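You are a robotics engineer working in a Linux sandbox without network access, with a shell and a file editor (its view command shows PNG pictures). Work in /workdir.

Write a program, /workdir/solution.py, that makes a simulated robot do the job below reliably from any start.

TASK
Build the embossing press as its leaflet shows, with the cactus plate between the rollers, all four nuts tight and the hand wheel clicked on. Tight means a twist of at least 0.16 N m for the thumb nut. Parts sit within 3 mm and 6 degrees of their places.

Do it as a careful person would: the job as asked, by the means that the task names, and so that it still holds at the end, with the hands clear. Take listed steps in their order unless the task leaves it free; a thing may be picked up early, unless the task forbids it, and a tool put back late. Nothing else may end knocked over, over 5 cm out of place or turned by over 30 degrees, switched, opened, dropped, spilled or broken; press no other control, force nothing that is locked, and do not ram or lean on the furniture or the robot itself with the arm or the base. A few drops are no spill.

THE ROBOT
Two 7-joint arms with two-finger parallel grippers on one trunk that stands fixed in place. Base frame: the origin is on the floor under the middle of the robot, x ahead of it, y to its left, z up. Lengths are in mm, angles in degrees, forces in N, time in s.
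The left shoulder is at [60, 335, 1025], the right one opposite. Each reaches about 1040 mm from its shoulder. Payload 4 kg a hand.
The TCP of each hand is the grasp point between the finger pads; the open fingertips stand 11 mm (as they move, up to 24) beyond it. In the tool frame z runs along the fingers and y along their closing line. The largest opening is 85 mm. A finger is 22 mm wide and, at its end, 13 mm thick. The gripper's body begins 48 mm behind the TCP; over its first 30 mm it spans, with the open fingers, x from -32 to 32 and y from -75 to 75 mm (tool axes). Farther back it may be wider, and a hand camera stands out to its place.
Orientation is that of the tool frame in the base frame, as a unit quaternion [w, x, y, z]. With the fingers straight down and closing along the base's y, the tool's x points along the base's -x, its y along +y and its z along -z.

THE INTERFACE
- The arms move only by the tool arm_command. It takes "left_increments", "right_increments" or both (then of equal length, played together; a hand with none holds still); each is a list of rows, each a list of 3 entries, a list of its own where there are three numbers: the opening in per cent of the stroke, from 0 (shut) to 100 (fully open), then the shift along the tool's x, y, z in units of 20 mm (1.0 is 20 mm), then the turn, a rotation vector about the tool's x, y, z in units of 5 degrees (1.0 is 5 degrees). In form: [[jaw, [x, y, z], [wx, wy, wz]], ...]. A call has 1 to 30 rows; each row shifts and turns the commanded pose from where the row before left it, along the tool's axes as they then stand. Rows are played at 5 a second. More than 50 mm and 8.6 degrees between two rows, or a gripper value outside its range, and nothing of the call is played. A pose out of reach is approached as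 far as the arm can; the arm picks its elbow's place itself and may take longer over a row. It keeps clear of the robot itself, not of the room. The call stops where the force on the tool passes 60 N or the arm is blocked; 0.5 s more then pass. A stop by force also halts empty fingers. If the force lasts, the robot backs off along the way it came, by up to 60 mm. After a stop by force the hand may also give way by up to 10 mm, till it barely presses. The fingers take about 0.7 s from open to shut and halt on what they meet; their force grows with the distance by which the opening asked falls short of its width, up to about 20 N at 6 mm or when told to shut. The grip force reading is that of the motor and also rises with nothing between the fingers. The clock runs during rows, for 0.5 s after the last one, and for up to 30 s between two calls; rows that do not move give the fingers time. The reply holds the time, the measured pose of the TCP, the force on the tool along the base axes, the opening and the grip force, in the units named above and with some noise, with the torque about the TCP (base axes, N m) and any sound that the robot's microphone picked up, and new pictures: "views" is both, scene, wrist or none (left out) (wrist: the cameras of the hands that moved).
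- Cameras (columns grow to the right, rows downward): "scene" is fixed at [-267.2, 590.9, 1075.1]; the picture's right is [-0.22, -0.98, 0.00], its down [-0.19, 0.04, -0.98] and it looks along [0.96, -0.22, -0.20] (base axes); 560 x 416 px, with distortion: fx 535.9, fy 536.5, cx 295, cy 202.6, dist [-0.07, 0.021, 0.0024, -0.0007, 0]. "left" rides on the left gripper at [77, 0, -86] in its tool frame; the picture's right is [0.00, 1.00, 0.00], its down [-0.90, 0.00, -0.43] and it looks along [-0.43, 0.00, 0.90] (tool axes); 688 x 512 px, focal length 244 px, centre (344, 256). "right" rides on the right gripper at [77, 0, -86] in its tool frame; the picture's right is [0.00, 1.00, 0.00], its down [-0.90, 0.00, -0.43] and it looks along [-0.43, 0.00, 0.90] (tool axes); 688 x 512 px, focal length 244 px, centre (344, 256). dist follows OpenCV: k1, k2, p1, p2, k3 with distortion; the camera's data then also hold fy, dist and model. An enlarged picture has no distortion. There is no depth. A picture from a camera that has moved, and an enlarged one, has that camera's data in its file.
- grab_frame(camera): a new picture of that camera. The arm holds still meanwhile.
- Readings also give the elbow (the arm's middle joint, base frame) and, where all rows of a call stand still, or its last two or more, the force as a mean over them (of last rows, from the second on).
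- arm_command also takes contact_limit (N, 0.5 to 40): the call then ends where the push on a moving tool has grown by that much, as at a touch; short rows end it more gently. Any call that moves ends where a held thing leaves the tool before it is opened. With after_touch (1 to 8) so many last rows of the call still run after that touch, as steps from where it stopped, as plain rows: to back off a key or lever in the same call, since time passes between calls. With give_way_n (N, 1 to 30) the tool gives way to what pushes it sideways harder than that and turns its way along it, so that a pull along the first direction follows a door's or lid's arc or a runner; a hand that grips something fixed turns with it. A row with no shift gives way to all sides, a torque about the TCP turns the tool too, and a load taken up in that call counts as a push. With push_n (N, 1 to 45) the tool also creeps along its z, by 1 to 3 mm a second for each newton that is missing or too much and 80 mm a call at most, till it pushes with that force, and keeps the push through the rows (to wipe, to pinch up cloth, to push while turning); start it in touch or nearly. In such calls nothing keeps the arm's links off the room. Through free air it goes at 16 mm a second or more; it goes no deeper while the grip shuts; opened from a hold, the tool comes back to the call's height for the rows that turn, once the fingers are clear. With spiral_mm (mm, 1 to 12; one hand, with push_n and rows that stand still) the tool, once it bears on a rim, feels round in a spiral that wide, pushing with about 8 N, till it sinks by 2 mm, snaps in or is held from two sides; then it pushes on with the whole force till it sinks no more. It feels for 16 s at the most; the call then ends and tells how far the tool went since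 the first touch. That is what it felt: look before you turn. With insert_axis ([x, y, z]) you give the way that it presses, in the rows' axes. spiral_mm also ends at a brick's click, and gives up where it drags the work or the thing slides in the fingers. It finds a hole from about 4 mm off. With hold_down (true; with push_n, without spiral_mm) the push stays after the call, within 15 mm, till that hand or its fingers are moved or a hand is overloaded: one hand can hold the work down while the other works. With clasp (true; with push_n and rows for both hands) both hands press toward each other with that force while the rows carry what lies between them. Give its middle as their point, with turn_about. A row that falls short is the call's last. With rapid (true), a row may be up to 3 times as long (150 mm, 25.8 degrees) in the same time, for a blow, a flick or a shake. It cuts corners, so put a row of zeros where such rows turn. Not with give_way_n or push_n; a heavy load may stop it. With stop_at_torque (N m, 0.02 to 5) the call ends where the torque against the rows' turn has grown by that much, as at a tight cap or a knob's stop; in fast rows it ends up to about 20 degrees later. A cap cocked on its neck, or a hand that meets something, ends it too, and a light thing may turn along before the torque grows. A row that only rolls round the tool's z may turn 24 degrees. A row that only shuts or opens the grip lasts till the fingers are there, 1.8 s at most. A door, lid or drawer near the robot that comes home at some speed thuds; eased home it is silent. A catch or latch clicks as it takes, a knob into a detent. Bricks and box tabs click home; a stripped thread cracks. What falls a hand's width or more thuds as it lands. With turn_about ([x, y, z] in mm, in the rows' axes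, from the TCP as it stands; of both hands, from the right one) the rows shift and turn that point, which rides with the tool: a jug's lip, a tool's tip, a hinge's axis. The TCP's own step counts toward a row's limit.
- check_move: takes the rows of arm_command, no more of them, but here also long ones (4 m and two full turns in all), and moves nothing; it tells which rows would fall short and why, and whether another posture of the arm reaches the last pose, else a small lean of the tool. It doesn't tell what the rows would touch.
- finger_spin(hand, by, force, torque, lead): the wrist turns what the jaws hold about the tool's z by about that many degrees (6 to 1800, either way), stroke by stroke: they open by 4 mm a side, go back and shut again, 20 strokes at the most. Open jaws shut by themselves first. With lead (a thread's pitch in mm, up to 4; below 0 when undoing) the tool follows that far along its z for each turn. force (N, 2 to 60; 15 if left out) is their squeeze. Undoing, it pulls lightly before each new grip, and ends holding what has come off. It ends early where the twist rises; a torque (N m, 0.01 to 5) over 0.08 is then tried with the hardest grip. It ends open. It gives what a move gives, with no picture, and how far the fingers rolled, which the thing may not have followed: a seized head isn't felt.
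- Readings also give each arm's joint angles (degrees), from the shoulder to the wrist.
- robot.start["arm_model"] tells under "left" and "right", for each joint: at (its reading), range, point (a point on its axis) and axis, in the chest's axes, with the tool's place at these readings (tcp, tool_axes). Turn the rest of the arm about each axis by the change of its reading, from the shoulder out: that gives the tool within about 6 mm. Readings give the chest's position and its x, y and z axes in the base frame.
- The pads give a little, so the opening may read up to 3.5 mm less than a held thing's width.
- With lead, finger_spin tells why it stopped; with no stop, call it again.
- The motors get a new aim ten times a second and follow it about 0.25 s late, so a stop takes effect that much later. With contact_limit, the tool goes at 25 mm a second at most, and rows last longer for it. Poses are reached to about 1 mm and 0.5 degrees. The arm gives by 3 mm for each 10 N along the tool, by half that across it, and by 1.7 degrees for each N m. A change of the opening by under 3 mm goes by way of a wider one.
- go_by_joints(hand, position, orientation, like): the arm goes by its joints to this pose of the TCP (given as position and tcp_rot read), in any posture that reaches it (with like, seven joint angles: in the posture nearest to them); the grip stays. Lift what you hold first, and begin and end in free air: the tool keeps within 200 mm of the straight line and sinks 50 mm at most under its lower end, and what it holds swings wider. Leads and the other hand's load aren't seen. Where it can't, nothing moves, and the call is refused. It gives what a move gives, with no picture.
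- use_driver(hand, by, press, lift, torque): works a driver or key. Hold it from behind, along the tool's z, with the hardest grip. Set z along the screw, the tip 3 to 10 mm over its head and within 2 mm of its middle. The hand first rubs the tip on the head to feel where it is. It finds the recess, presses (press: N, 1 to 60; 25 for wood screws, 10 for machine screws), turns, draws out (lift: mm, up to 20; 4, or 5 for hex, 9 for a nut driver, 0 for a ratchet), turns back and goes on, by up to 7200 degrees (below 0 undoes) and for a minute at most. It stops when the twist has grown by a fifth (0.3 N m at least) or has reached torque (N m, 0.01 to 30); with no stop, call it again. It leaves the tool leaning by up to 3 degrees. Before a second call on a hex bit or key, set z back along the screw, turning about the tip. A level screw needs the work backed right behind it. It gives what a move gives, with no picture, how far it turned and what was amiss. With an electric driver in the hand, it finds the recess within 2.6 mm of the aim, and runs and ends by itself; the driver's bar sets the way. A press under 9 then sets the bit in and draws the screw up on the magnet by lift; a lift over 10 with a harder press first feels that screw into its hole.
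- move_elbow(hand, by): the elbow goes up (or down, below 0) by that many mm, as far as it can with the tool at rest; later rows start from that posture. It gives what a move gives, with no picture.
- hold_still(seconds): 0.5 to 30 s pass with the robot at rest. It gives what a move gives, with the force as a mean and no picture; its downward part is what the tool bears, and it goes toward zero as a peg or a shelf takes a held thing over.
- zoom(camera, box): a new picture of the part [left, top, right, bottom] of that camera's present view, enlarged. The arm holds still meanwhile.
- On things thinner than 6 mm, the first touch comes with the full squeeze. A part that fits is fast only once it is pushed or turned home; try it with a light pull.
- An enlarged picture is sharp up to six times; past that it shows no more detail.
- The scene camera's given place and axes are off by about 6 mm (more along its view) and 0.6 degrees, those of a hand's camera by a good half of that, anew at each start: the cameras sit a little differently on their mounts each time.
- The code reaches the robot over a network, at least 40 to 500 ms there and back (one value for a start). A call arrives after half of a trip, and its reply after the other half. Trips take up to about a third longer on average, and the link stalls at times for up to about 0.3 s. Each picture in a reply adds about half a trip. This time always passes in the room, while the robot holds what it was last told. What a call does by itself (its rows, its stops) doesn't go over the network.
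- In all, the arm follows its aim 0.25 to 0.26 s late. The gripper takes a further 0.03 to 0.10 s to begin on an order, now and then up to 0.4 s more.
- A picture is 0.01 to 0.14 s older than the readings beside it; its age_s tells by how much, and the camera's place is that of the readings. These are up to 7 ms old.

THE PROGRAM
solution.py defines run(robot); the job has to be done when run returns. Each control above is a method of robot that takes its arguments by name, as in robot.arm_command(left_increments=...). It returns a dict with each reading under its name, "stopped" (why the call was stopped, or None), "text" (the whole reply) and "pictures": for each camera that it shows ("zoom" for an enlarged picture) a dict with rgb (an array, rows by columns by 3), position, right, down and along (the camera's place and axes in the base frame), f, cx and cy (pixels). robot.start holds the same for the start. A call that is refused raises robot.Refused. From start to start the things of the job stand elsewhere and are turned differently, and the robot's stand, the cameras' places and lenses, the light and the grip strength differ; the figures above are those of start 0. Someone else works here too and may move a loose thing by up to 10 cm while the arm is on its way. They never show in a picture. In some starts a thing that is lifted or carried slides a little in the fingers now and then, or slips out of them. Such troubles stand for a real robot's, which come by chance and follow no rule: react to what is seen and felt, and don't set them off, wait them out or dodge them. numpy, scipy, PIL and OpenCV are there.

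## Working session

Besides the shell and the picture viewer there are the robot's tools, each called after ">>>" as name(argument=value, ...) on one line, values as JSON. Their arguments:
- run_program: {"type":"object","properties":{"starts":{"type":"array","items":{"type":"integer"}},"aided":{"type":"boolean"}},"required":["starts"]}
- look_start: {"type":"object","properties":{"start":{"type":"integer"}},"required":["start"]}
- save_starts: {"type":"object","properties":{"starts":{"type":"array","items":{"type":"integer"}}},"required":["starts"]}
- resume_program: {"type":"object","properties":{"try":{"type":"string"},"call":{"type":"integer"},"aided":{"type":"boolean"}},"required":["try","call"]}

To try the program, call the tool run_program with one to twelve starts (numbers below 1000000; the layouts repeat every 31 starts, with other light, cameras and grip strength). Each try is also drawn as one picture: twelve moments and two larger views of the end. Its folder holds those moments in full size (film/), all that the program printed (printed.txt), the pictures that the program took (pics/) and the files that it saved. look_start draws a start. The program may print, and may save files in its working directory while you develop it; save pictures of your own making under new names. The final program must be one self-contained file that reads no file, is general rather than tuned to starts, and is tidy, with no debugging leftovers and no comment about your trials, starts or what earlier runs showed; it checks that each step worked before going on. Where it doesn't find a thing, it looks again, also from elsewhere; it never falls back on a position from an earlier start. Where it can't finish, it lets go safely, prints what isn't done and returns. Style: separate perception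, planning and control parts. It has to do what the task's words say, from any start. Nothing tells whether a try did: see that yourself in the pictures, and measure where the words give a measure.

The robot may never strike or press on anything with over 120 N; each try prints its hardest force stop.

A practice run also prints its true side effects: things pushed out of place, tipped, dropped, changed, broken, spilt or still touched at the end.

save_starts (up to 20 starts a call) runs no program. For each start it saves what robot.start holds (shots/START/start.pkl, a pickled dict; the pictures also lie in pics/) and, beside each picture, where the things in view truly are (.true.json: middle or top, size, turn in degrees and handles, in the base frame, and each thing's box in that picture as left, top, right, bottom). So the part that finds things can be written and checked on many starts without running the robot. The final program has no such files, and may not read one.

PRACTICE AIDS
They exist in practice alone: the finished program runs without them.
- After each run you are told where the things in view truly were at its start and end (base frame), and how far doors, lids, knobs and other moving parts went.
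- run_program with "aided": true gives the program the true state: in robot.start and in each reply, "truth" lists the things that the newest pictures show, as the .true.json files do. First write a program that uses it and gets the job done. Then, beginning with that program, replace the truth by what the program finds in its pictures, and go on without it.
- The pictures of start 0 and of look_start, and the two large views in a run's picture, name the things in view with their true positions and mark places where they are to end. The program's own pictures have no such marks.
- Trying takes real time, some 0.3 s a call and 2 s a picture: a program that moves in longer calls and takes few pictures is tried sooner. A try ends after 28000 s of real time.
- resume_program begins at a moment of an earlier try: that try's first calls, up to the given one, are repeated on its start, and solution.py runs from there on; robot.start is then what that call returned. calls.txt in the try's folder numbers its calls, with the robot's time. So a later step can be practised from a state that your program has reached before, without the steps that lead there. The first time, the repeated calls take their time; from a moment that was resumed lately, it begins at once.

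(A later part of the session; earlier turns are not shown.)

```bash
cd /workdir; cat src/30_scene.py
```

```text
# ======================================================================================
# Perception: what lies where
# ======================================================================================

def ramp(values, low, high):
    return np.clip((values - low) / (high - low), 0, 1).astype(np.float32)


def blur(image, sigma):
    return cv2.GaussianBlur(image, (0, 0), sigma)


def grown(mask, pixels):
    return cv2.dilate(mask, np.ones((2 * round(pixels) + 1,) * 2, np.uint8))


def depth_within(mask):
    return cv2.distanceTransform(np.asarray(mask, np.uint8), cv2.DIST_L2, 3)


def opened(mask, radius):
    """What is left of a mask when all that is thinner than a disc is taken away."""
    return depth_within(depth_within(mask) < radius) <= radius


def closed(mask, radius):
    return ~opened(~mask, radius)


def chroma(view):
    """How much redder and bluer than green each pixel is, and how bright it is, all as logarithms."""
    log = np.log(blur(view.rgb.astype(np.float32), 1.0) + 4)
    return log[..., ::2] - log[..., 1:2], log[..., 1]


def grey_tint(tints, light, candidates, guess, within):
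    """The tint that the grey bench has in a picture, near a guess, and the pixels that were taken for it."""
    grey = (abs(tints - guess).max(2) < within) & (candidates > 0)
    if grey.sum() < 2000:
        return guess, np.ones_like(grey)
    plain = grey & (light >= np.percentile(light[grey][::7], 40))
    return np.median(tints[plain][::7], axis=0), grey


class Colours:
    """For each colour of the kit, how much each pixel of a view looks like it beside the grey bench."""

    def __init__(self, view, bench):
        tints, light = chroma(view)
        neutral, grey = grey_tint(tints, light, bench, view.tint, 0.11)
        red, blue = np.moveaxis(tints - neutral, 2, 0)
        light = light - self.bench_light(view, light, grey & (abs(blue - red) < 0.06))
        tint = np.maximum(abs(red), abs(blue))
        self.green = ramp(np.maximum(red, blue), -0.08, -0.16)
        self.masks = {
            "gold": ramp(blue, -0.33, -0.45) * ramp(red, 0.04, 0.1) * ramp(red, 0.62, 0.52),
            "wood": ramp(blue, -0.11, -0.17) * ramp(blue, -0.45, -0.35) * ramp(red, 0.09, 0.13) * ramp(red, 0.36, 0.28),
            "red": ramp(red, 0.4, 0.55) * ramp(blue, 0.1, 0.0) * ramp(blue, -0.5, -0.35),
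            "black": ramp(light, -0.75, -1.05) * ramp(tint, 0.3, 0.2),
            "slate": ramp(light, -0.1, -0.25) * ramp(light, -1.2, -0.95) * ramp(blue - red, 0.02, 0.07) * ramp(tint, 0.2, 0.15),
            "steel": ramp(light, -0.9, -0.6) * ramp(tint, 0.16, 0.11),
            "bare": ramp(abs(light), 0.45, 0.3) * ramp(tint, 0.09, 0.06),
            "cream": np.maximum(ramp(light + 3 * (red - blue), 0.25, 0.4) * ramp(tint, 0.19, 0.15), self.green),
        }
        dx, dy = (cv2.Sobel(view.log, cv2.CV_32F, *order) / 8 for order in ((1, 0), (0, 1)))
        xx, yy, xy = (np.einsum("ijk,ijk->ij", a, b) for a, b in ((dx, dx), (dy, dy), (dx, dy)))
        self.grain = np.dstack([xx - yy, 2 * xy]) / (xx + yy + 0.03 ** 2)[..., None]

    @staticmethod
    def bench_light(view, light, grey):
        """The bare bench's brightness all over the picture, shade included."""
        cell = 16
        small = np.where(grey, light, np.nan)[cell // 2::cell, cell // 2::cell]
        reach = int(np.clip(65 / view.bench_pixel / cell, 3, 14))
        padded = np.pad(small, reach, constant_values=np.nan)
        windows = np.sort(np.lib.stride_tricks.sliding_window_view(padded, (2 * reach + 1,) * 2)
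                          .reshape(*small.shape, -1), axis=2)
        counts = np.isfinite(windows).sum(2, keepdims=True)
        local = np.take_along_axis(windows, (0.6 * counts).astype(int), 2)[..., 0]
        local = np.where(counts[..., 0] > 5, local, np.median(light[grey] if grey.any() else light))
        return cv2.resize(blur(local.astype(np.float32), 1.0), tuple(view.size))


def find_leaflets(views):
    """The leaflets in their row at the back, found by the step from grey to white at their feet and sides."""
    def evidence(height, inside, *outside):
        """For each cell, how clearly the paper begins at a height on a leaflet that has its foot there."""
        steps = []
        for view in views:
            points = feet + (0, 0.577 * height, height)
            light = [view.sample(view.log, points + offset, np.nan).min(2) for offset in (inside, *outside)]
            step = ramp(light[0] - np.max(light[1:], 0), 0.03, 0.22) - 0.3
            steps.append(np.where(view.sample(view.clear, points) > 0.9, step, np.nan))
        return np.nansum(steps, 0) / np.maximum(np.isfinite(steps).sum(0), 1)

    cell, half = 3.0, 70
    xs, ys = np.meshgrid(np.arange(-1100, 600, cell), np.arange(125, 230, cell))
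    feet = np.stack([xs, ys, 0 * xs], -1)
    score = 2 * cv2.blur(evidence(0, 3 * Y, -3 * Y, -12 * Y), (2 * half + 1, 1))
    for sign, height in itertools.product(SIGNS, range(10, 90, 15)):
        score += np.roll(evidence(height, 4 * sign * X, -4 * sign * X, -9 * sign * X), sign * half, axis=1) / 6
    score[xs + half * cell > BENCH_RIGHT] = 0
    leaflets = []
    while score.max() > 0.3:
        peak = np.unravel_index(score.argmax(), score.shape)
        edges = max((fit(LEAFLET.shape, pose(feet[peak]) @ turn(Z, yaw), views, (8, 5, 3), (5, 4, 0.1, 0.1, 0.1, 2))
                     for yaw in (0, -3, 3)), key=lambda found: found.support)
        note("   leaflet", show(edges.place), score[peak], edges.support)
        leaflets += [edges.place] if edges.support > 0.55 else []
        score[(abs(xs - xs[peak]) < 2 * half * cell) | (ys > ys[peak] + 12)] = 0
    return leaflets


def resting_turns(kind, rest):
    """The orientations in which to look for a thing that rests in a certain way."""
    low, high = kind.headings
    if kind.round_axis is not None and abs(kind.round_axis @ rest) > 0.5:
        high = low + 1
    elif kind is PLATE or any(abs(axis @ rest) > 0.5 for axis in kind.flips):
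        high = low + 180
    step = float(np.clip(400 / kind.radius, 3, 15))
    return [rotation(a * Z) @ upright(rest) for a in np.arange(low, high, step)]


def match(kind, view, layers, seed, height, turns):
    """Slides the thing's outline, at each orientation, over the picture round a pixel.

    The layers hold the thing's colour and the direction of the picture's edges. Gives pairs of a
    score and a pose, the best first.
    """
    origin = view.cast(seed, height)
    scale = min(1.0, view.pixel_size(origin) / max(0.9, kind.radius / 36))
    half = int(1.2 * kind.radius / view.pixel_size(origin) * scale) + 5
    slide = half * 2 // 3
    side = 2 * (half + slide) + 1
    warp = np.array([[3 * scale, 0, 0], [0, 3 * scale, 0]], float)
    warp[:, 2] = 3 * (half + slide - seed * scale) + 1
    window = cv2.warpAffine(layers, warp, (3 * side,) * 2, borderValue=(0.45, 0, 0))
    window = cv2.resize(window, (side, side), interpolation=cv2.INTER_AREA)
    window[..., 1:] = 2 * blur(window[..., 1:], 1.0)
    found = []
    for axes in turns:
        place = pose(origin, axes)
        polygons = [(polygon - seed) * scale + half for polygon in view.outline(kind.shape, place, kind.colour)]
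        inside = paint(polygons, (2 * half + 1,) * 2)
        rim = (grown(inside, 4) - grown(inside, 1)) * (kind.colour != "steel")
        template = np.zeros((*inside.shape, 3), np.float32)
        template[..., 0] = 0.7 * inside / (inside.sum() + 1) - 0.3 * rim / (rim.sum() + 1)
        points, tangents = kind.shape.edges(apply(inverse(place), view.eye))
        pixels = view.project(apply(place, points))
        dx, dy = unit(view.project(apply(place, points + 0.1 * tangents)) - pixels).T
        u, v = np.clip(np.round((pixels - seed) * scale + half), 0, 2 * half).astype(int).T
        np.add.at(template[..., 1:], (v, u), np.stack([dy * dy - dx * dx, -2 * dx * dy], 1) * 0.6 / (len(u) + 1))
        _, score, _, peak = cv2.minMaxLoc(cv2.matchTemplate(window, template, cv2.TM_CCORR))
        found.append((score, pose(view.cast(seed + (np.array(peak) - slide) / scale, origin[2]), axes)))
    return sorted(found, key=lambda pair: -pair[0])


@dataclass(eq=False)
class Thing:
    """A thing at a place. The score tells how well the pictures bear it out, and pixel how sharp they were."""
    kind: Kind
    place: np.ndarray
    score: float = 1.0
    pixel: float = 0.0
    failures: int = 0

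    @property
    def position(self):
        return self.place[:3, 3]

    @property
    def cloud(self):
        return apply(self.place, self.kind.shape.cloud)

    @property
    def face(self):
        """The one of its axes, either way round, that points most nearly up."""
        return max((sign * axis for axis in self.place[:3, :3].T for sign in SIGNS), key=lambda axis: axis[2])

    @property
    def is_suspect(self):
        return self.failures >= 2

    def is_at(self, place, distance, degrees):
        apart = difference(self.kind.nearest(self.place, place), place)
        return apart[0] < distance and apart[1] < degrees

    def lies_on(self, other):
        """Whether a part of this thing is right above the other."""
        local = apply(inverse(other.place), self.cloud)
        below = apply(inverse(other.place), other.position - 1e4 * Z)
        return other.kind.shape.hides(local, below, margin=-1.0).sum() > 5 and self.position[2] > other.position[2]


def by_score(thing):
    return thing.score


class Scene:
    """The press with the parts seated in it, the things found lying about, and a plan of the bench top."""

    PASSABLE, GOOD = 0.5, 0.72
    CELL = 3.0

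    def __init__(self):
        self.seated = {}
        self.things = []
        xs, ys = np.meshgrid(np.arange(-490, BENCH_RIGHT, self.CELL), np.arange(BENCH_FRONT, BENCH_BACK, self.CELL))
        self.cells = np.stack([xs, ys, 0 * xs], -1)
        self.bare = np.zeros(xs.shape, bool)
        self.wood = np.zeros(xs.shape, bool)

    def all(self, kind):
        return [thing for thing in self.things if thing.kind is kind]

    def loose_parts(self, but=None):
        return [thing for thing in self.things if thing.kind in PARTS and thing is not but]

    def everything(self):
        return [*self.seated.values(), *self.things]

    def solids(self, without=()):
        return [(FRAME, np.eye(4))] + [(thing.kind.shape, thing.place) for thing in self.everything() if thing not in without]

    def solid_clouds(self, without=()):
        return [apply(place, shape.cloud) for shape, place in self.solids(without)]

    def clouds(self, without=()):
        """Points on all that stands on the bench. Where tall things haven't been found yet, they fill the room."""
        clouds = self.solid_clouds(without)
        clouds += [self.cells[self.wood] + height * Z for height in (3, 11)]
        leaflets = [leaflet.position[0] for leaflet in self.all(LEAFLET)]
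        unknown = [(UNKNOWN_LEFT, self.all(BOARD)), (UNKNOWN_BACK_LEFT, min(leaflets, default=0) < -400),
                   (UNKNOWN_BACK, max(leaflets, default=-400) > -400)]
        return clouds + [shape.cloud for shape, found in unknown if not found]

    def hidden(self, points, eye, without=()):
        """The share of the points that things hide from an eye."""
        hidden = np.zeros(len(points), bool)
        for shape, place in self.solids(without):
            if shape in (FRAME, LEAFLET.shape, BOARD.shape):
                hidden |= shape.hides(apply(inverse(place), points), apply(inverse(place), eye))
        return hidden.mean()

    def free_spots(self, radius, without=()):
        """Well-spaced points of bare bench with so much room round them, each with the room that it has."""
        free = np.pad(self.bare & ~self.wood, 1)
        for shape, place in self.solids(without):
            outline = cv2.convexHull(((apply(place, shape.corners) - self.cells[0, 0])[:, :2] / self.CELL + 1).astype(np.float32))
            free &= paint([outline[:, 0]], free.shape[::-1]) == 0
        room = depth_within(free)[1:-1, 1:-1] * self.CELL
        spots = []
        while room.max() > radius:
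            peak = np.unravel_index(room.argmax(), room.shape)
            spots.append((self.cells[peak], room[peak]))
            room[np.linalg.norm(self.cells - self.cells[peak], axis=2) < 30] = 0
        return spots

    def blockers(self, views, point, radius):
        """The solids that may hide something round a point."""
        def in_the_way(view, corners):
            pixels, reach = view.project(corners) - view.project(point), radius / view.pixel_size(point)
            return (pixels.max(0) > -reach).all() and (pixels.min(0) < reach).all()

        return [(shape, place) for shape, place in self.solids()
                if any(in_the_way(view, apply(place, shape.corners)) for view in views)]

    def bench_pixels(self, view):
        """The pixels that show the bench top or what lies on it."""
        pixels = np.stack(np.meshgrid(*[np.arange(0, n, 4) + 1.5 for n in view.size]), -1)
        x, y, _ = np.moveaxis(view.cast(pixels, 0), 2, 0)
        on_top = (x > self.cells[0, 0, 0]) & (x < BENCH_RIGHT) & (y > BENCH_FRONT + 3) & (y < BENCH_BACK)
        mask = cv2.resize(on_top.astype(np.float32), tuple(view.size), interpolation=cv2.INTER_NEAREST) * view.clear
        return mask * (1 - covered(view, [(LEAFLET.shape, leaflet.place) for leaflet in self.all(LEAFLET)]))

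    def cast_of(self, views):
        """The colour cast of the camera that took some wide views of the bench."""
        return np.median([grey_tint(*chroma(view), self.bench_pixels(view), np.zeros(2), 0.22)[0] for view in views], axis=0)

    def colours(self, view):
        if view.colours is None:
            view.colours = Colours(view, self.bench_pixels(view))
        return view.colours

    def fill(self, kind, place, view, blockers):
        """How much of the thing's outline has its colour, and what share of it the view can show."""
        polygons = view.outline(kind.shape, place, kind.colour)
        low, high = np.vstack(polygons).min(0), np.vstack(polygons).max(0)
        stride = (high - low).max() / 24 + 1e-6
        rows, columns = np.nonzero(paint([(polygon - low) / stride for polygon in polygons], (25, 25)))
        points = view.cast(low + stride * np.stack([columns, rows], 1), place[2, 3])
        colour = view.sample(self.colours(view).masks[kind.colour], points)
        shown = view.sample(view.clear, points) > 0.9
        for shape, other in blockers:
            local = inverse(other)
            shown &= (colour > 0.5) | ~shape.hides(apply(local, points), apply(local, view.eye), margin=0.5)
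        return float(colour[shown].sum() / (shown.sum() + 1e-6)), float(shown.mean())

    def has_room(self, thing):
        """Whether a thing could be where it is without sinking into the bench or the press."""
        points = thing.cloud[::5]
        press = self.solids(self.things) if length(thing.position[:2]) < 130 + thing.kind.radius else []
        sunk = sum(shape.encloses(apply(inverse(place), points), 2).mean() for shape, place in press)
        return sunk < 0.08 and thing.kind.lowest(thing.place) > -2.5

    def rated(self, kind, guess, views, reaches, slack, blockers):
        result = fit(kind.shape, guess, views, reaches, slack, blockers=blockers)
        fills, shown = np.array([self.fill(kind, result.place, view, blockers) for view in views]).T
        fill = fills @ shown / (shown.sum() + 1e-6)
        thing = Thing(kind, result.place, pixel=views[0].pixel_size(result.place[:3, 3]))
        thing.score = result.support * min(1.0, fill / 0.75) * min(1.0, 0.5 + shown.max()) * self.has_room(thing)
        return thing

    def lying(self, kind, guess, views, blockers):
        """Fits a thing that rests in one of its usual ways, if the guess is near one."""
        rests = sorted(kind.rests, key=lambda rest: abs(guess[2, 3] - rest[1]))
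        for (up, height), same in itertools.product(rests, kind.symmetries):
            axis = (guess @ same)[:3, :3] @ up
            if angle(axis, Z) < 9 and abs(guess[2, 3] - height) < 4:
                start = pose(views[0].slide(guess[:3, 3], height), rotation(swing(axis, Z)) @ guess[:3, :3])
                return self.rated(kind, start, views, (max(3, kind.radius / 10), 2, 1), LEVEL, blockers)
        return None

    def leaning(self, kind, guess, views, blockers):
        """Fits a thing at any height and tilt near the guess."""
        reaches = (max(4, kind.radius / 9), 3, 1.5, 1)
        best = self.rated(kind, guess, views, reaches, FREE, blockers)
        axes = [unit(axis * [1, 1, 0]) for axis in kind.squared(guess)[:3, :3].T if abs(axis[2]) < 0.6]
        for degrees, enough in ((0, 0.88), (14, 0.88), (30, 0.82), (48, 0.78))[:2 + len(views)]:
            for lean in [sign * degrees * axis for axis in axes for sign in SIGNS] if degrees else [0 * Z]:
                if best.score > enough:
                    return best
                start = pose(guess[:3, 3], rotation(lean) @ guess[:3, :3])
                floor = start[2, 3] - kind.lowest(start) + (0 if degrees else 12)
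                start[:3, 3] = views[0].slide(start[:3, 3], max(floor, start[2, 3] * (kind.lowest(guess) > 25)))
                best = max(best, self.rated(kind, start, views, reaches, FREE, blockers), key=by_score)
        return best

    def locate(self, kind, guess, views, flat=None):
        """Fits a thing near a guess, as resting in a usual way unless the pictures speak against it."""
        blockers = self.blockers(views, guess[:3, 3], 1.3 * kind.radius)
        best = flat = flat or self.lying(kind, guess, views, blockers)
        if not flat or kind is not BOARD and flat.score < (0.93 if kind in (FEED_TABLE, PLATE, CAP_BAR) else 0.8):
            free = self.leaning(kind, flat.place if flat else guess, views, blockers)
            flat = max(filter(None, (flat, self.lying(kind, free.place, views, blockers))), key=by_score, default=None)
            best = flat if flat and flat.score > free.score - (0.05 if len(views) > 1 else 0.12) else free
        if kind.near_flip is not None:
            slack = LEVEL if best is flat else FREE
            flipped = self.rated(kind, kind.squared(best.place) @ turn(kind.near_flip, 180), views, (3, 2, 1), slack, blockers)
            bias = {NUT: 0.1, BLOCK: 0.05}.get(kind, 0) * round(best.place[2, 2])
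            best = flipped if flipped.score > best.score + bias else best
        best.place = moved(best.place, max(0.0, -kind.lowest(best.place)) * Z)
        return best

    def seeds(self, kind, view, anywhere):
        """Yields pixels near which an unknown thing of the kind may lie, with the layers for matching."""
        colours, pixel = self.colours(view), view.bench_pixel
        bench, tried = self.bench_pixels(view), np.zeros(view.size[::-1], np.uint8)
        known = None
        for _ in range(12):
            if known != len(self.things):
                known = len(self.things)
                alike = [(thing.kind.shape, thing.place) for thing in self.everything()
                         if kind.colour in thing.kind.shape.colours or thing.kind is BOARD and kind is not FEED_TABLE]
                free = bench * (1 - grown(covered(view, alike), 1.5 / pixel))
                colour = colours.masks[kind.colour] * free
                patches = colour > 0.5
                if kind is STEEL_ROLLER and anywhere:
                    patches &= closed(patches & (np.linalg.norm(colours.grain, axis=2) > 0.4), 16 / pixel)
                elif kind is STEEL_ROLLER:
                    patches &= closed(colours.masks["wood"] > 0.5, 20 / pixel)
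                patches = opened(closed(patches, (20 if kind is BOARD else 3) / pixel), kind.girth / 2 / pixel)
                if not patches.any():
                    return
                weight = cv2.blur(cv2.blur(patches.astype(np.float32), (round(kind.radius / pixel),) * 2), (9, 9)) * patches
                unknown = np.maximum(covered(view, self.solids()), 1 - view.clear) * (colour < 0.5)
                layers = np.dstack([colour + 0.45 * unknown, colours.grain * free[..., None]])
            _, strength, _, seed = cv2.minMaxLoc(weight * (1 - tried))
            if strength < 0.15:
                return
            cv2.circle(tried, seed, round(0.9 * kind.radius / pixel), 1, -1)
            yield np.array(seed, float), layers

    def search(self, kind, views, anywhere=False):
        """Adds the things of a kind that the first view shows and that aren't known yet.

        They are looked for on the bench and in their holders or, with anywhere, also on top of the press.
        """
        for seed, layers in self.seeds(kind, views[0], anywhere):
            floors = [floor for floor in PRESS_FLOORS if (abs(views[0].cast(seed, floor)[:2]) < (115, 70)).all()]
            found = [self.find_on(floor, kind, views, layers, seed) for floor in [0] + floors * anywhere]
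            best = max(filter(None, found), key=by_score, default=None)
            if best and best.score > 0.25:
                self.add(self.locate(kind, best.place, views, best))

    def find_on(self, floor, kind, views, layers, seed):
        """The best fit of a thing that rests on a floor at some height, near a pixel of the first view; or None."""
        best = None
        for up, height in kind.rests:
            found = match(kind, views[0], layers, seed, floor + height, resting_turns(kind, up))
            blockers = self.blockers(views, found[0][1][:3, 3], 1.3 * kind.radius)
            for score, guess in found[:2]:
                if score > max(0.6, found[0][0] - 0.04):
                    thing = (self.rated(kind, guess, views, (9, 5, 3, 1.5, 1), FREE, blockers) if floor
                             else self.lying(kind, guess, views, blockers))
                    best = thing if best is None or thing.score > best.score + 0.05 else best
            note("   seed", kind.name, seed, floor, round(found[0][0], 2), best and round(best.score, 2))
            if found[0][0] < 0.45 or best and best.score > self.GOOD:
                break
        return best

    def add(self, new):
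        """Enters a thing unless a better-founded one of its colour takes its room; worse ones are dropped."""
        rivals = [thing for thing in self.things if thing.kind.colour == new.kind.colour
                  and length(thing.position - new.position) < 0.9 * min(thing.kind.radius, new.kind.radius)]
        if new.score > self.PASSABLE and all(thing.score < new.score for thing in rivals):
            note("   new", new.kind.name, show(new.place), round(new.score, 2))
            self.things = [thing for thing in self.things if thing not in rivals] + [new]

    def review(self, thing, views):
        """Corrects a known thing by new views that show it well enough. A doubtful one is taken off the list
        and given back, so that a search may find something better there."""
        self.things.remove(thing)
        blockers = self.blockers(views, thing.position, 1.3 * thing.kind.radius)
        fills, shown = np.array([self.fill(thing.kind, thing.place, view, blockers) for view in views]).T
        sharper = views[0].pixel_size(thing.position) < 1.3 * thing.pixel
        if shown.min() > 0.6 and (sharper or fills.max() < 0.6 or thing.score < self.GOOD):
            again = self.locate(thing.kind, thing.place, views) if fills.max() > 0.3 else Thing(thing.kind, thing.place, 0.0)
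            note("   review", thing.kind.name, show(again.place), round(thing.score, 2), round(again.score, 2), fills)
            if len(views) > 1 or again.score > thing.score - 0.1 or again.score < 0.8 * self.PASSABLE:
                thing.place, thing.score, thing.pixel = again.place, again.score, again.pixel
            if thing.score < self.GOOD:
                return thing
        self.things.append(thing)
        return None

    def chart(self, views):
        """Enters in the plan where the views show bare bench and where a wooden holder."""
        wood, through = np.zeros((2, *self.wood.shape), bool)
        for view in views:
            masks = self.colours(view).masks
            bench = self.bench_pixels(view) * (1 - grown(covered(view, self.solids()), 2 / view.bench_pixel))
            seen = {name: opened(masks[name] * bench > 0.5, 2.5 / view.bench_pixel).astype(np.float32)
                    for name in ("bare", "wood")}
            self.bare |= view.sample(seen["bare"], self.cells) > 0.5
            wood |= view.sample(seen["wood"], self.cells + 8 * Z) > 0.5
            through |= view.sample(seen["bare"], self.cells + 5 * Z) > 0.5
        self.wood = (self.wood | wood) & ~through

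    def update(self, views, sought=None):
        """Checks the known parts against new views, drops those that have gone, and adds new ones.

        A kind that is sought is looked for first, and also where it isn't usually found. A thing that
        has failed again and again may be a false one, and doesn't keep others of its kind off the list.
        """
        for kind in sorted(PARTS, key=lambda kind: kind is not sought):
            doubtful = [self.review(thing, views) for thing in self.all(kind)]
            room = kind.count - sum(step.kind is kind for step in self.seated)
            room += sum(thing.is_suspect for thing in self.all(kind))
            if sum(thing.score > self.GOOD for thing in self.all(kind)) < room:
                self.search(kind, views, anywhere=kind is sought)
            for thing in filter(None, doubtful):
                self.add(thing)
            surplus = sorted(self.all(kind), key=lambda thing: -thing.score)[room:]
            self.things = [thing for thing in self.things if thing not in surplus]
        self.chart(views)

    def right_way_round(self, plate, views):
        """The plate's pose with the cacti's tops toward its +y: their arms are on that side of its middle line."""
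        u, v = np.meshgrid(np.arange(-84, 85.0), np.arange(-22, 23.0))
        points = apply(plate.place, np.stack([u, v, 0 * u + 3], -1))
        green = sum(view.sample(self.colours(view).green * view.clear, points) for view in views)
        arms = (abs(abs(u) - 80) < 3) | (abs(abs(u) - 54) < 3)
        balance = (green * arms * np.sign(v) * (abs(abs(v) - 7) < 5)).sum() / (green[arms].sum() + 1)
        note("plate balance", balance, green.sum())
        return plate.place if balance > 0 else plate.place @ turn(Z, 180)

    def recheck(self, thing, view):
        """Fits the thing to one more view, near its known place and at the known height and tilt."""
        slack = (4, 4, 0.3, 0.3, 0.3, 3)
        return fit(thing.kind.shape, thing.place, [view], (5, 2.5, 1), slack, blockers=self.solids([thing]))

    def press_offset(self, view, extra):
        """Where a view shows the press, which should be at the origin. extra are solids that may hide it."""
        found = fit(FRAME, np.eye(4), [view], (4, 2, 1), PRESS_SLACK, blockers=self.solids()[1:] + extra)
        note("press", show(found.place), found.support, found.count)
        return found.place if found.support > 0.35 and found.count >= 25 else np.eye(4)

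    def shows_seated(self, step, views):
        """Whether views show the edges and the colour of a step's part in its seat; None if they show too little."""
        kind, blockers = step.kind, self.solids([self.seated.get(step)])
        evidence = edges = 0
        for view in views:
            seat = self.press_offset(view, [(kind.shape, step.seat)]) @ step.seat
            seen = fit(kind.shape, seat, [view], (4, 2, 1), SEAT_SLACK, blockers=blockers)
            fill, _ = self.fill(kind, seen.place, view, blockers)
            evidence += seen.count * (seen.support + 0.5 * min(fill, 0.6)) * Thing(kind, seen.place).is_at(seat, 5, 7)
            edges += seen.count
        note("SEAT", step.name, show(inverse(seat) @ seen.place), evidence / (edges + 1e-6), edges) if views else None
        return bool(evidence > 0.75 * edges) if edges > 20 else None

    def measure_seated(self, step, views):
        """Corrects the place of a seated part that is free to slide, by views of the press. Gives the part."""
        part = self.seated[step]
        for view in views:
            view.pose = inverse(self.press_offset(view, [])) @ view.pose
        seen = fit(step.kind.shape, step.seat, views, (9, 5, 2.5, 1.5, 1), LEVEL, blockers=self.solids([part]))
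        note("MEASURED", step.name, show(seen.place), seen.support, seen.count)
        if seen.support > 0.5:
            part.place, part.score = seen.place, seen.support
        return part
```

```bash
cd /workdir; grep -H calibration runs/02[2-8]_*/log.txt | sed 's/log.txt://' | awk '{print $1, $(NF-1), $NF}' | sort -k2 -n | head -40; echo; grep -H calibration runs/028_start160/log.txt; head -c 3000 runs/028_start160/log.txt; echo; cat dev/log.py
```

```text
runs/023_start121/calibration 0.4216354435405946 1455
runs/023_start121/calibration 0.4251769044844898 1454
runs/023_start121/calibration 0.42603184782628584 1456
runs/023_start121/calibration 0.43372934174738237 1469
runs/023_start121/calibration 0.44171257531957325 1331
runs/023_start121/calibration 0.4487594142134589 1319
runs/023_start121/calibration 0.448811011938053 1322
runs/023_start121/calibration 0.44890883198105275 1321
runs/023_start121/calibration 0.452392691147715 1324
runs/023_start121/calibration 0.45316036916431807 1459
runs/023_start121/calibration 0.45376056769058404 1320
runs/023_start121/calibration 0.4549272146653316 1324
runs/023_start121/calibration 0.45582945011132375 1322
runs/023_start121/calibration 0.4579498798465874 1311
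runs/023_start121/calibration 0.45797419495870556 1342
runs/023_start121/calibration 0.46329655658025176 1326
runs/023_start121/calibration 0.4638249857016351 1325
runs/023_start121/calibration 0.4642892773220961 1327
runs/023_start121/calibration 0.46716657578382204 1472
runs/023_start121/calibration 0.46898579683032293 1348
runs/023_start121/calibration 0.47204961831613107 1348
runs/023_start121/calibration 0.47535526721867394 1347
runs/023_start121/calibration 0.47695651326946714 1285
runs/023_start121/calibration 0.4771562407186878 1292
runs/023_start121/calibration 0.47861559344998605 1288
runs/023_start121/calibration 0.4793047475208924 1290
runs/023_start121/calibration 0.4797651759866254 1287
runs/023_start121/calibration 0.47982973334097323 1343
runs/023_start121/calibration 0.48233606944055907 1287
runs/023_start121/calibration 0.49220684239420415 1340
runs/023_start121/calibration 0.49686795598946665 1257
runs/023_start121/calibration 0.49798588268865646 1259
runs/023_start121/calibration 0.4987138040472468 1259
runs/023_start121/calibration 0.4988201315562809 1259
runs/023_start121/calibration 0.5040389704204504 1259
runs/023_start121/calibration 0.5053627793904744 1258
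runs/023_start117/calibration 0.5416821994512184 1496
runs/023_start117/calibration 0.5432608926916163 1444
runs/023_start117/calibration 0.5555796008258816 1445
runs/023_start122/calibration 0.6230692729618399 1391

runs/028_start160/log.txt:calibration right [ 0. -0.] [2.9 -3.7 -0.0 -1.4 0.0 0.0] [0.6 1.3 0.9 1.4 -0.0 -0.1] 0.6425782883302987 1398
route [-582.5 -803.8 345.0 175.4 0.0 -180.0]
#1 go_by_joints {'hand': 'left'} t=6.8 r4.1 c4 [454.5, 306.1, 1079.0] F[0.0, 0.2, 0.8] T[0.01, 0.0, -0.04] gap 85.1 j7 67.3 j6 81.0 
#2 go_by_joints {'hand': 'left'} t=10.9 r4.4 c4 [295.8, 534.6, 1085.4] F[0.6, -0.1, -0.2] T[-0.01, 0.03, 0.0] gap 85.1 j7 1.2 j6 80.7 
route [10.8 103.5 337.0 -44.7 0.0 -179.9] [-3.6 -68.2 207.0 87.0 -5.6 180.0]
#3 go_by_joints {'hand': 'right'} t=14.7 r1.7 c5 [512.0, -528.9, 1077.3] F[-0.6, 0.7, 0.5] T[0.0, -0.04, 0.01] gap 85.1 j7 -155.3 j6 86.6 
#4 go_by_joints {'hand': 'right'} t=21.2 r4.2 c5 [401.9, -396.4, 947.9] F[0.0, 0.3, 0.1] T[-0.01, -0.01, -0.01] gap 85.1 j7 -44.1 j6 50.1 
#5 zoom {} t=None r3.1 c5  
route [-57.8 -90.2 180.7 67.9 -7.1 172.7]
#6 go_by_joints {'hand': 'right'} t=25.2 r3.1 c6 [432.9, -337.3, 921.6] F[-0.2, 0.6, -0.1] T[-0.01, 0.0, 0.01] gap 85.1 j7 -78.9 j6 57.8 
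#7 zoom {} t=None r2.0 c6  
route [-122.2 -20.3 163.0 87.6 10.0 177.5]
#8 go_by_joints {'hand': 'right'} t=28.4 r2.3 c6 [528.5, -342.6, 902.2] F[-0.2, -0.6, -0.6] T[0.04, 0.0, 0.02] gap 85.1 j7 -40.1 j6 68.8 
#9 zoom {} t=None r3.6 c6  
route [94.0 16.6 186.1 138.7 -5.1 162.7]
#10 go_by_joints {'hand': 'right'} t=31.8 r1.9 c6 [402.0, -519.8, 925.1] F[1.2, 0.2, -0.1] T[0.03, -0.01, 0.04] gap 85.1 j7 3.7 j6 37.9 
#11 zoom {} t=None r2.2 c6  
route [14.9 -7.7 201.2 -134.8 17.7 174.0]
#12 go_by_joints {'hand': 'right'} t=36.7 r3.2 c6 [440.1, -447.0, 940.8] F[0.0, 0.1, 0.5] T[0.02, -0.02, 0.0] gap 85.1 j7 79.1 j6 45.8 
#13 zoom {} t=None r3.4 c6  
calibration right [ 0. -0.] [2.9 -3.7 -0.0 -1.4 0.0 0.0] [0.6 1.3 0.9 1.4 -0.0 -0.1] 0.6425782883302987 1398
route [-58.3 78.2 291.2 -94.0 -4.8 -168.0]
#14 go_by_joints {'hand': 'right'} t=42.3 r4.4 c8 [547.7, -458.1, 1031.0] F[-0.1, -0.5, -1.1] T[-0.03, 0.02, 0.02] gap 85.1 j7 139.8 j6 95.9 
#15 zoom {} t=None r3.0 c8  
route [223.9 43.1 295.9 -113.2 -0.9 -168.9]
#16 go_by_joints {'hand': 'right'} t=45.1 r1.5 c8 [320.3, -627.9, 1035.6] F[0.4, 0.5, 1.1] T[0.03, 0.0, -0.01] gap 85.1 j7 150.3 j6 79.8 
#17 zoom {} t=None r1.6 c8  
route [309.7 165.9 302.3 -153.5 4.5 173.4]
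#18 go_by_joints {'hand': 'right'} t=47.4 r1.3 c8 [341.9, -776.1, 1042.3] F[0.0, -0.4, 0.3] T[-0.02, 0.02, -0.02] gap 85.1 j7 129.3 j6 71.4 
#19 zoom {} t=None r1.4 c8  
route [-242.1 97.0 316.7 -92.3 -4.0 169.9] [-242.1 97.0 291.7 -92.3 -4.0 169.9]
#20 go_by_joints {'hand': 'right'} t=51.2 r2.0 c8 [694.4, -345.6, 1056.1] F[-0.2, 0.4, 0.8] T[0.0, 0.01, -0.01] gap 85.1 j7 135.3 j6 92.9 
#21 go_by_joints {'hand': 'right'} t=52.3 r0.7 c8 [694.2, -344.9, 1031.5] F[0.4, 0.6, 0.8] T[0.0, 0.0, 0.02] gap 85.1 j7 136.7 j6 88.2 
#22 zoom {} t=None r2.8 c8  
route [-232.2 136.2 292.2 -172.2 -4.0 168.1]
#23 go_by_joints {'hand': 'right'} t=57.9 r2.6 c9 [713.5, -379.6, 1032.4] F[-1.2, -0.2, 0.4] T[-0.05, 0.01, -0.01] gap 85.1 j7 53.3 j6 76.8 
#24 zoom {} t=None r2.5 c9  
   leaflet [9.2 159.6 0.0 0.3 0.0 0.0] 1.3718495273843723 0.8276417280926359
   leaflet [-629.2 148.9 0.0 0.1 -0.0 0.0] 0.78356


import pickle as _pk, time as _tm, traceback as _tb, builtins as _bi, sys as _sys
class _Log:
    def __init__(s,robot):
        s._r=robot; s.start=robot.start; s.Refused=robot.Refused; s._n=0
        _pk.dump(('start',{},robot.start),open('call000.pkl','wb'))
    def __getattr__(s,name):
        def f(**kw):
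            if _tm.process_time()>1500: raise TimeoutError('dev cpu limit')
            t=_tm.time(); d=getattr(s._r,name)(**kw); s._n+=1
            k={a:(b if 'increments' not in a else len(b)) for a,b in kw.items()}
            side=kw.get('hand') or next((a.split('_')[0] for a in kw if 'increments' in a),None)
            extra=[l for l in d['text'].split('\n') if not l.startswith(('left_','right_','t:','chest','joints allow')) and 'joints allow' not in l]
            rd=f"{d[side+'_position']} F{d[side+'_force']} T{d[side+'_torque']} gap {d[side+'_finger_gap']} j7 {d[side+'_joint angles'][6]} j6 {d[side+'_joint angles'][5]}" if side and side+'_position' in d else ''
            if name=='zoom': extra=[]; k={}
            if name=='go_by_joints': k={'hand':side}
            note(f'#{s._n} {name} {k} t={d.get("t")} r{_tm.time()-t:.1f} c{_tm.process_time():.0f} {rd} {" | ".join(extra)}')
            q=dict(d)
            if name=='zoom': q['pictures']={}
            if q.get('pictures'): q['pictures']={c:dict(p,rgb=cv2.imencode('.jpg',p['rgb'],[1,98,cv2.IMWRITE_JPEG_SAMPLING_FACTOR,0x111111])[1]) for c,p in q['pictures'].items()}
            _pk.dump((name,kw,q),open(f'call{s._n:03d}.pkl','wb'))
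            return d
        return f
_f=None
def note(*a):
    global _f
    if _f is None: _f=open('log.txt','w')
    with np.printoptions(precision=2,suppress=True,linewidth=200): _bi.print(*a,file=_f,flush=True)
def show(T): return "["+" ".join(f"{x:.1f}" for x in np.r_[T[:3,3],Rotation.from_matrix(T[:3,:3]).as_euler('ZYX',degrees=True)])+"]"
_zoom=Arm.zoom; _scenes=[]; _init=Scene.__init__
def _i(s): _init(s); _scenes.append(s)
Scene.__init__=_i
_vi=View.__init__
def _v(s,picture,*a): _vi(s,picture,*a); s._p=picture
View.__init__=_v
def _z(s,points):
    v=_zoom(s,points); p=dict(v._p,tint=v.tint,rgb=cv2.imencode('.jpg',v._p['rgb'],[1,98,cv2.IMWRITE_JPEG_SAMPLING_FACTOR,0x111111])[1])
    _pk.dump((p,v.pose,v.mount,v.gap,[(t.kind.name,t.place) for t in _scenes[-1].everything()]),open(f'view{s.robot._n:03d}.pkl','wb')); return v
Arm.zoom=_z
_run=run
def run(robot):
    t=_tm.time()
    import signal
    def _late(*a): raise TimeoutError('dev limit')
    try: signal.signal(signal.SIGALRM,_late); signal.alarm(5400)
    except Exception as e: note('no alarm',e)
    try: _run(_Log(robot))
    except Exception:
        note(_tb.format_exc()); _bi.print(_tb.format_exc()[-150:])
    note('real',_tm.time()-t,'cpu',_tm.process_time())
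def print(*a):
    note('PRINT',*a)
    if str(a[0]).startswith(('The press','Fitted')): _bi.print(*a)

def _state(b):
    sc=b.scene; T=lambda ts:[(t.kind.name,t.place,t.score,t.pixel,t.failures) for t in ts]
    return dict(things=T(sc.things),seated=[s.name for s in sc.seated],bare=sc.bare,wood=sc.wood,start=b.lookout.robot.start,
        arms=[{k:v for k,v in vars(a).items() if k not in('robot','load')} for a in b.arms],loads=[a.load and (a.load.kind.name,a.load.hold,a.load.width,a.load.opening) for a in b.arms])
def dump(b):
    n=b.lookout.robot._n; st=_state(b); st['start']={k:v for k,v in st['start'].items() if k!='truth'}
    st['start']['pictures']={c:dict(p,rgb=np.zeros(p['rgb'].shape[:2]+(0,),np.uint8)) for c,p in st['start']['pictures'].items()}
    _pk.dump(st,open(f'state{n:03d}.pkl','wb')); return n
def restore(robot,st):
    robot.start=st['start']; b=Builder(robot); K={k.name:k for k in PARTS+[LEAFLET,BOARD]}
    b.arms.sort(key=lambda a:a.side!=st['arms'][0]['side'])
    for a,d in zip(b.arms,st['arms']): vars(a).update(d)
    sc=b.scene; sc.things=[Thing(K[n],*x) for n,*x in st['things']]; sc.bare,sc.wood=st['bare'],st['wood']
    sc.seated={s:Thing(s.kind,s.seat) for k,s in enumerate(STEPS) if s.name in st['seated'] or k<len(st['seated']) and not isinstance(st['seated'][0],str)} if 'loads' in st else {s:Thing(s.kind,s.seat) for s in STEPS[:len(st['seated'])]}
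    for a,l in zip(b.arms,st.get('loads',())): a.load=l and Load(K[l[0]],*l[1:])
    return b
_restore=restore
def restore(robot,st):
    b=_restore(robot,st)
    for arm,other in itertools.permutations(b.arms): arm.beside=rest_of_robot(other); arm.sounds=''; arm.misses=getattr(arm,'misses',[])
    return b
```

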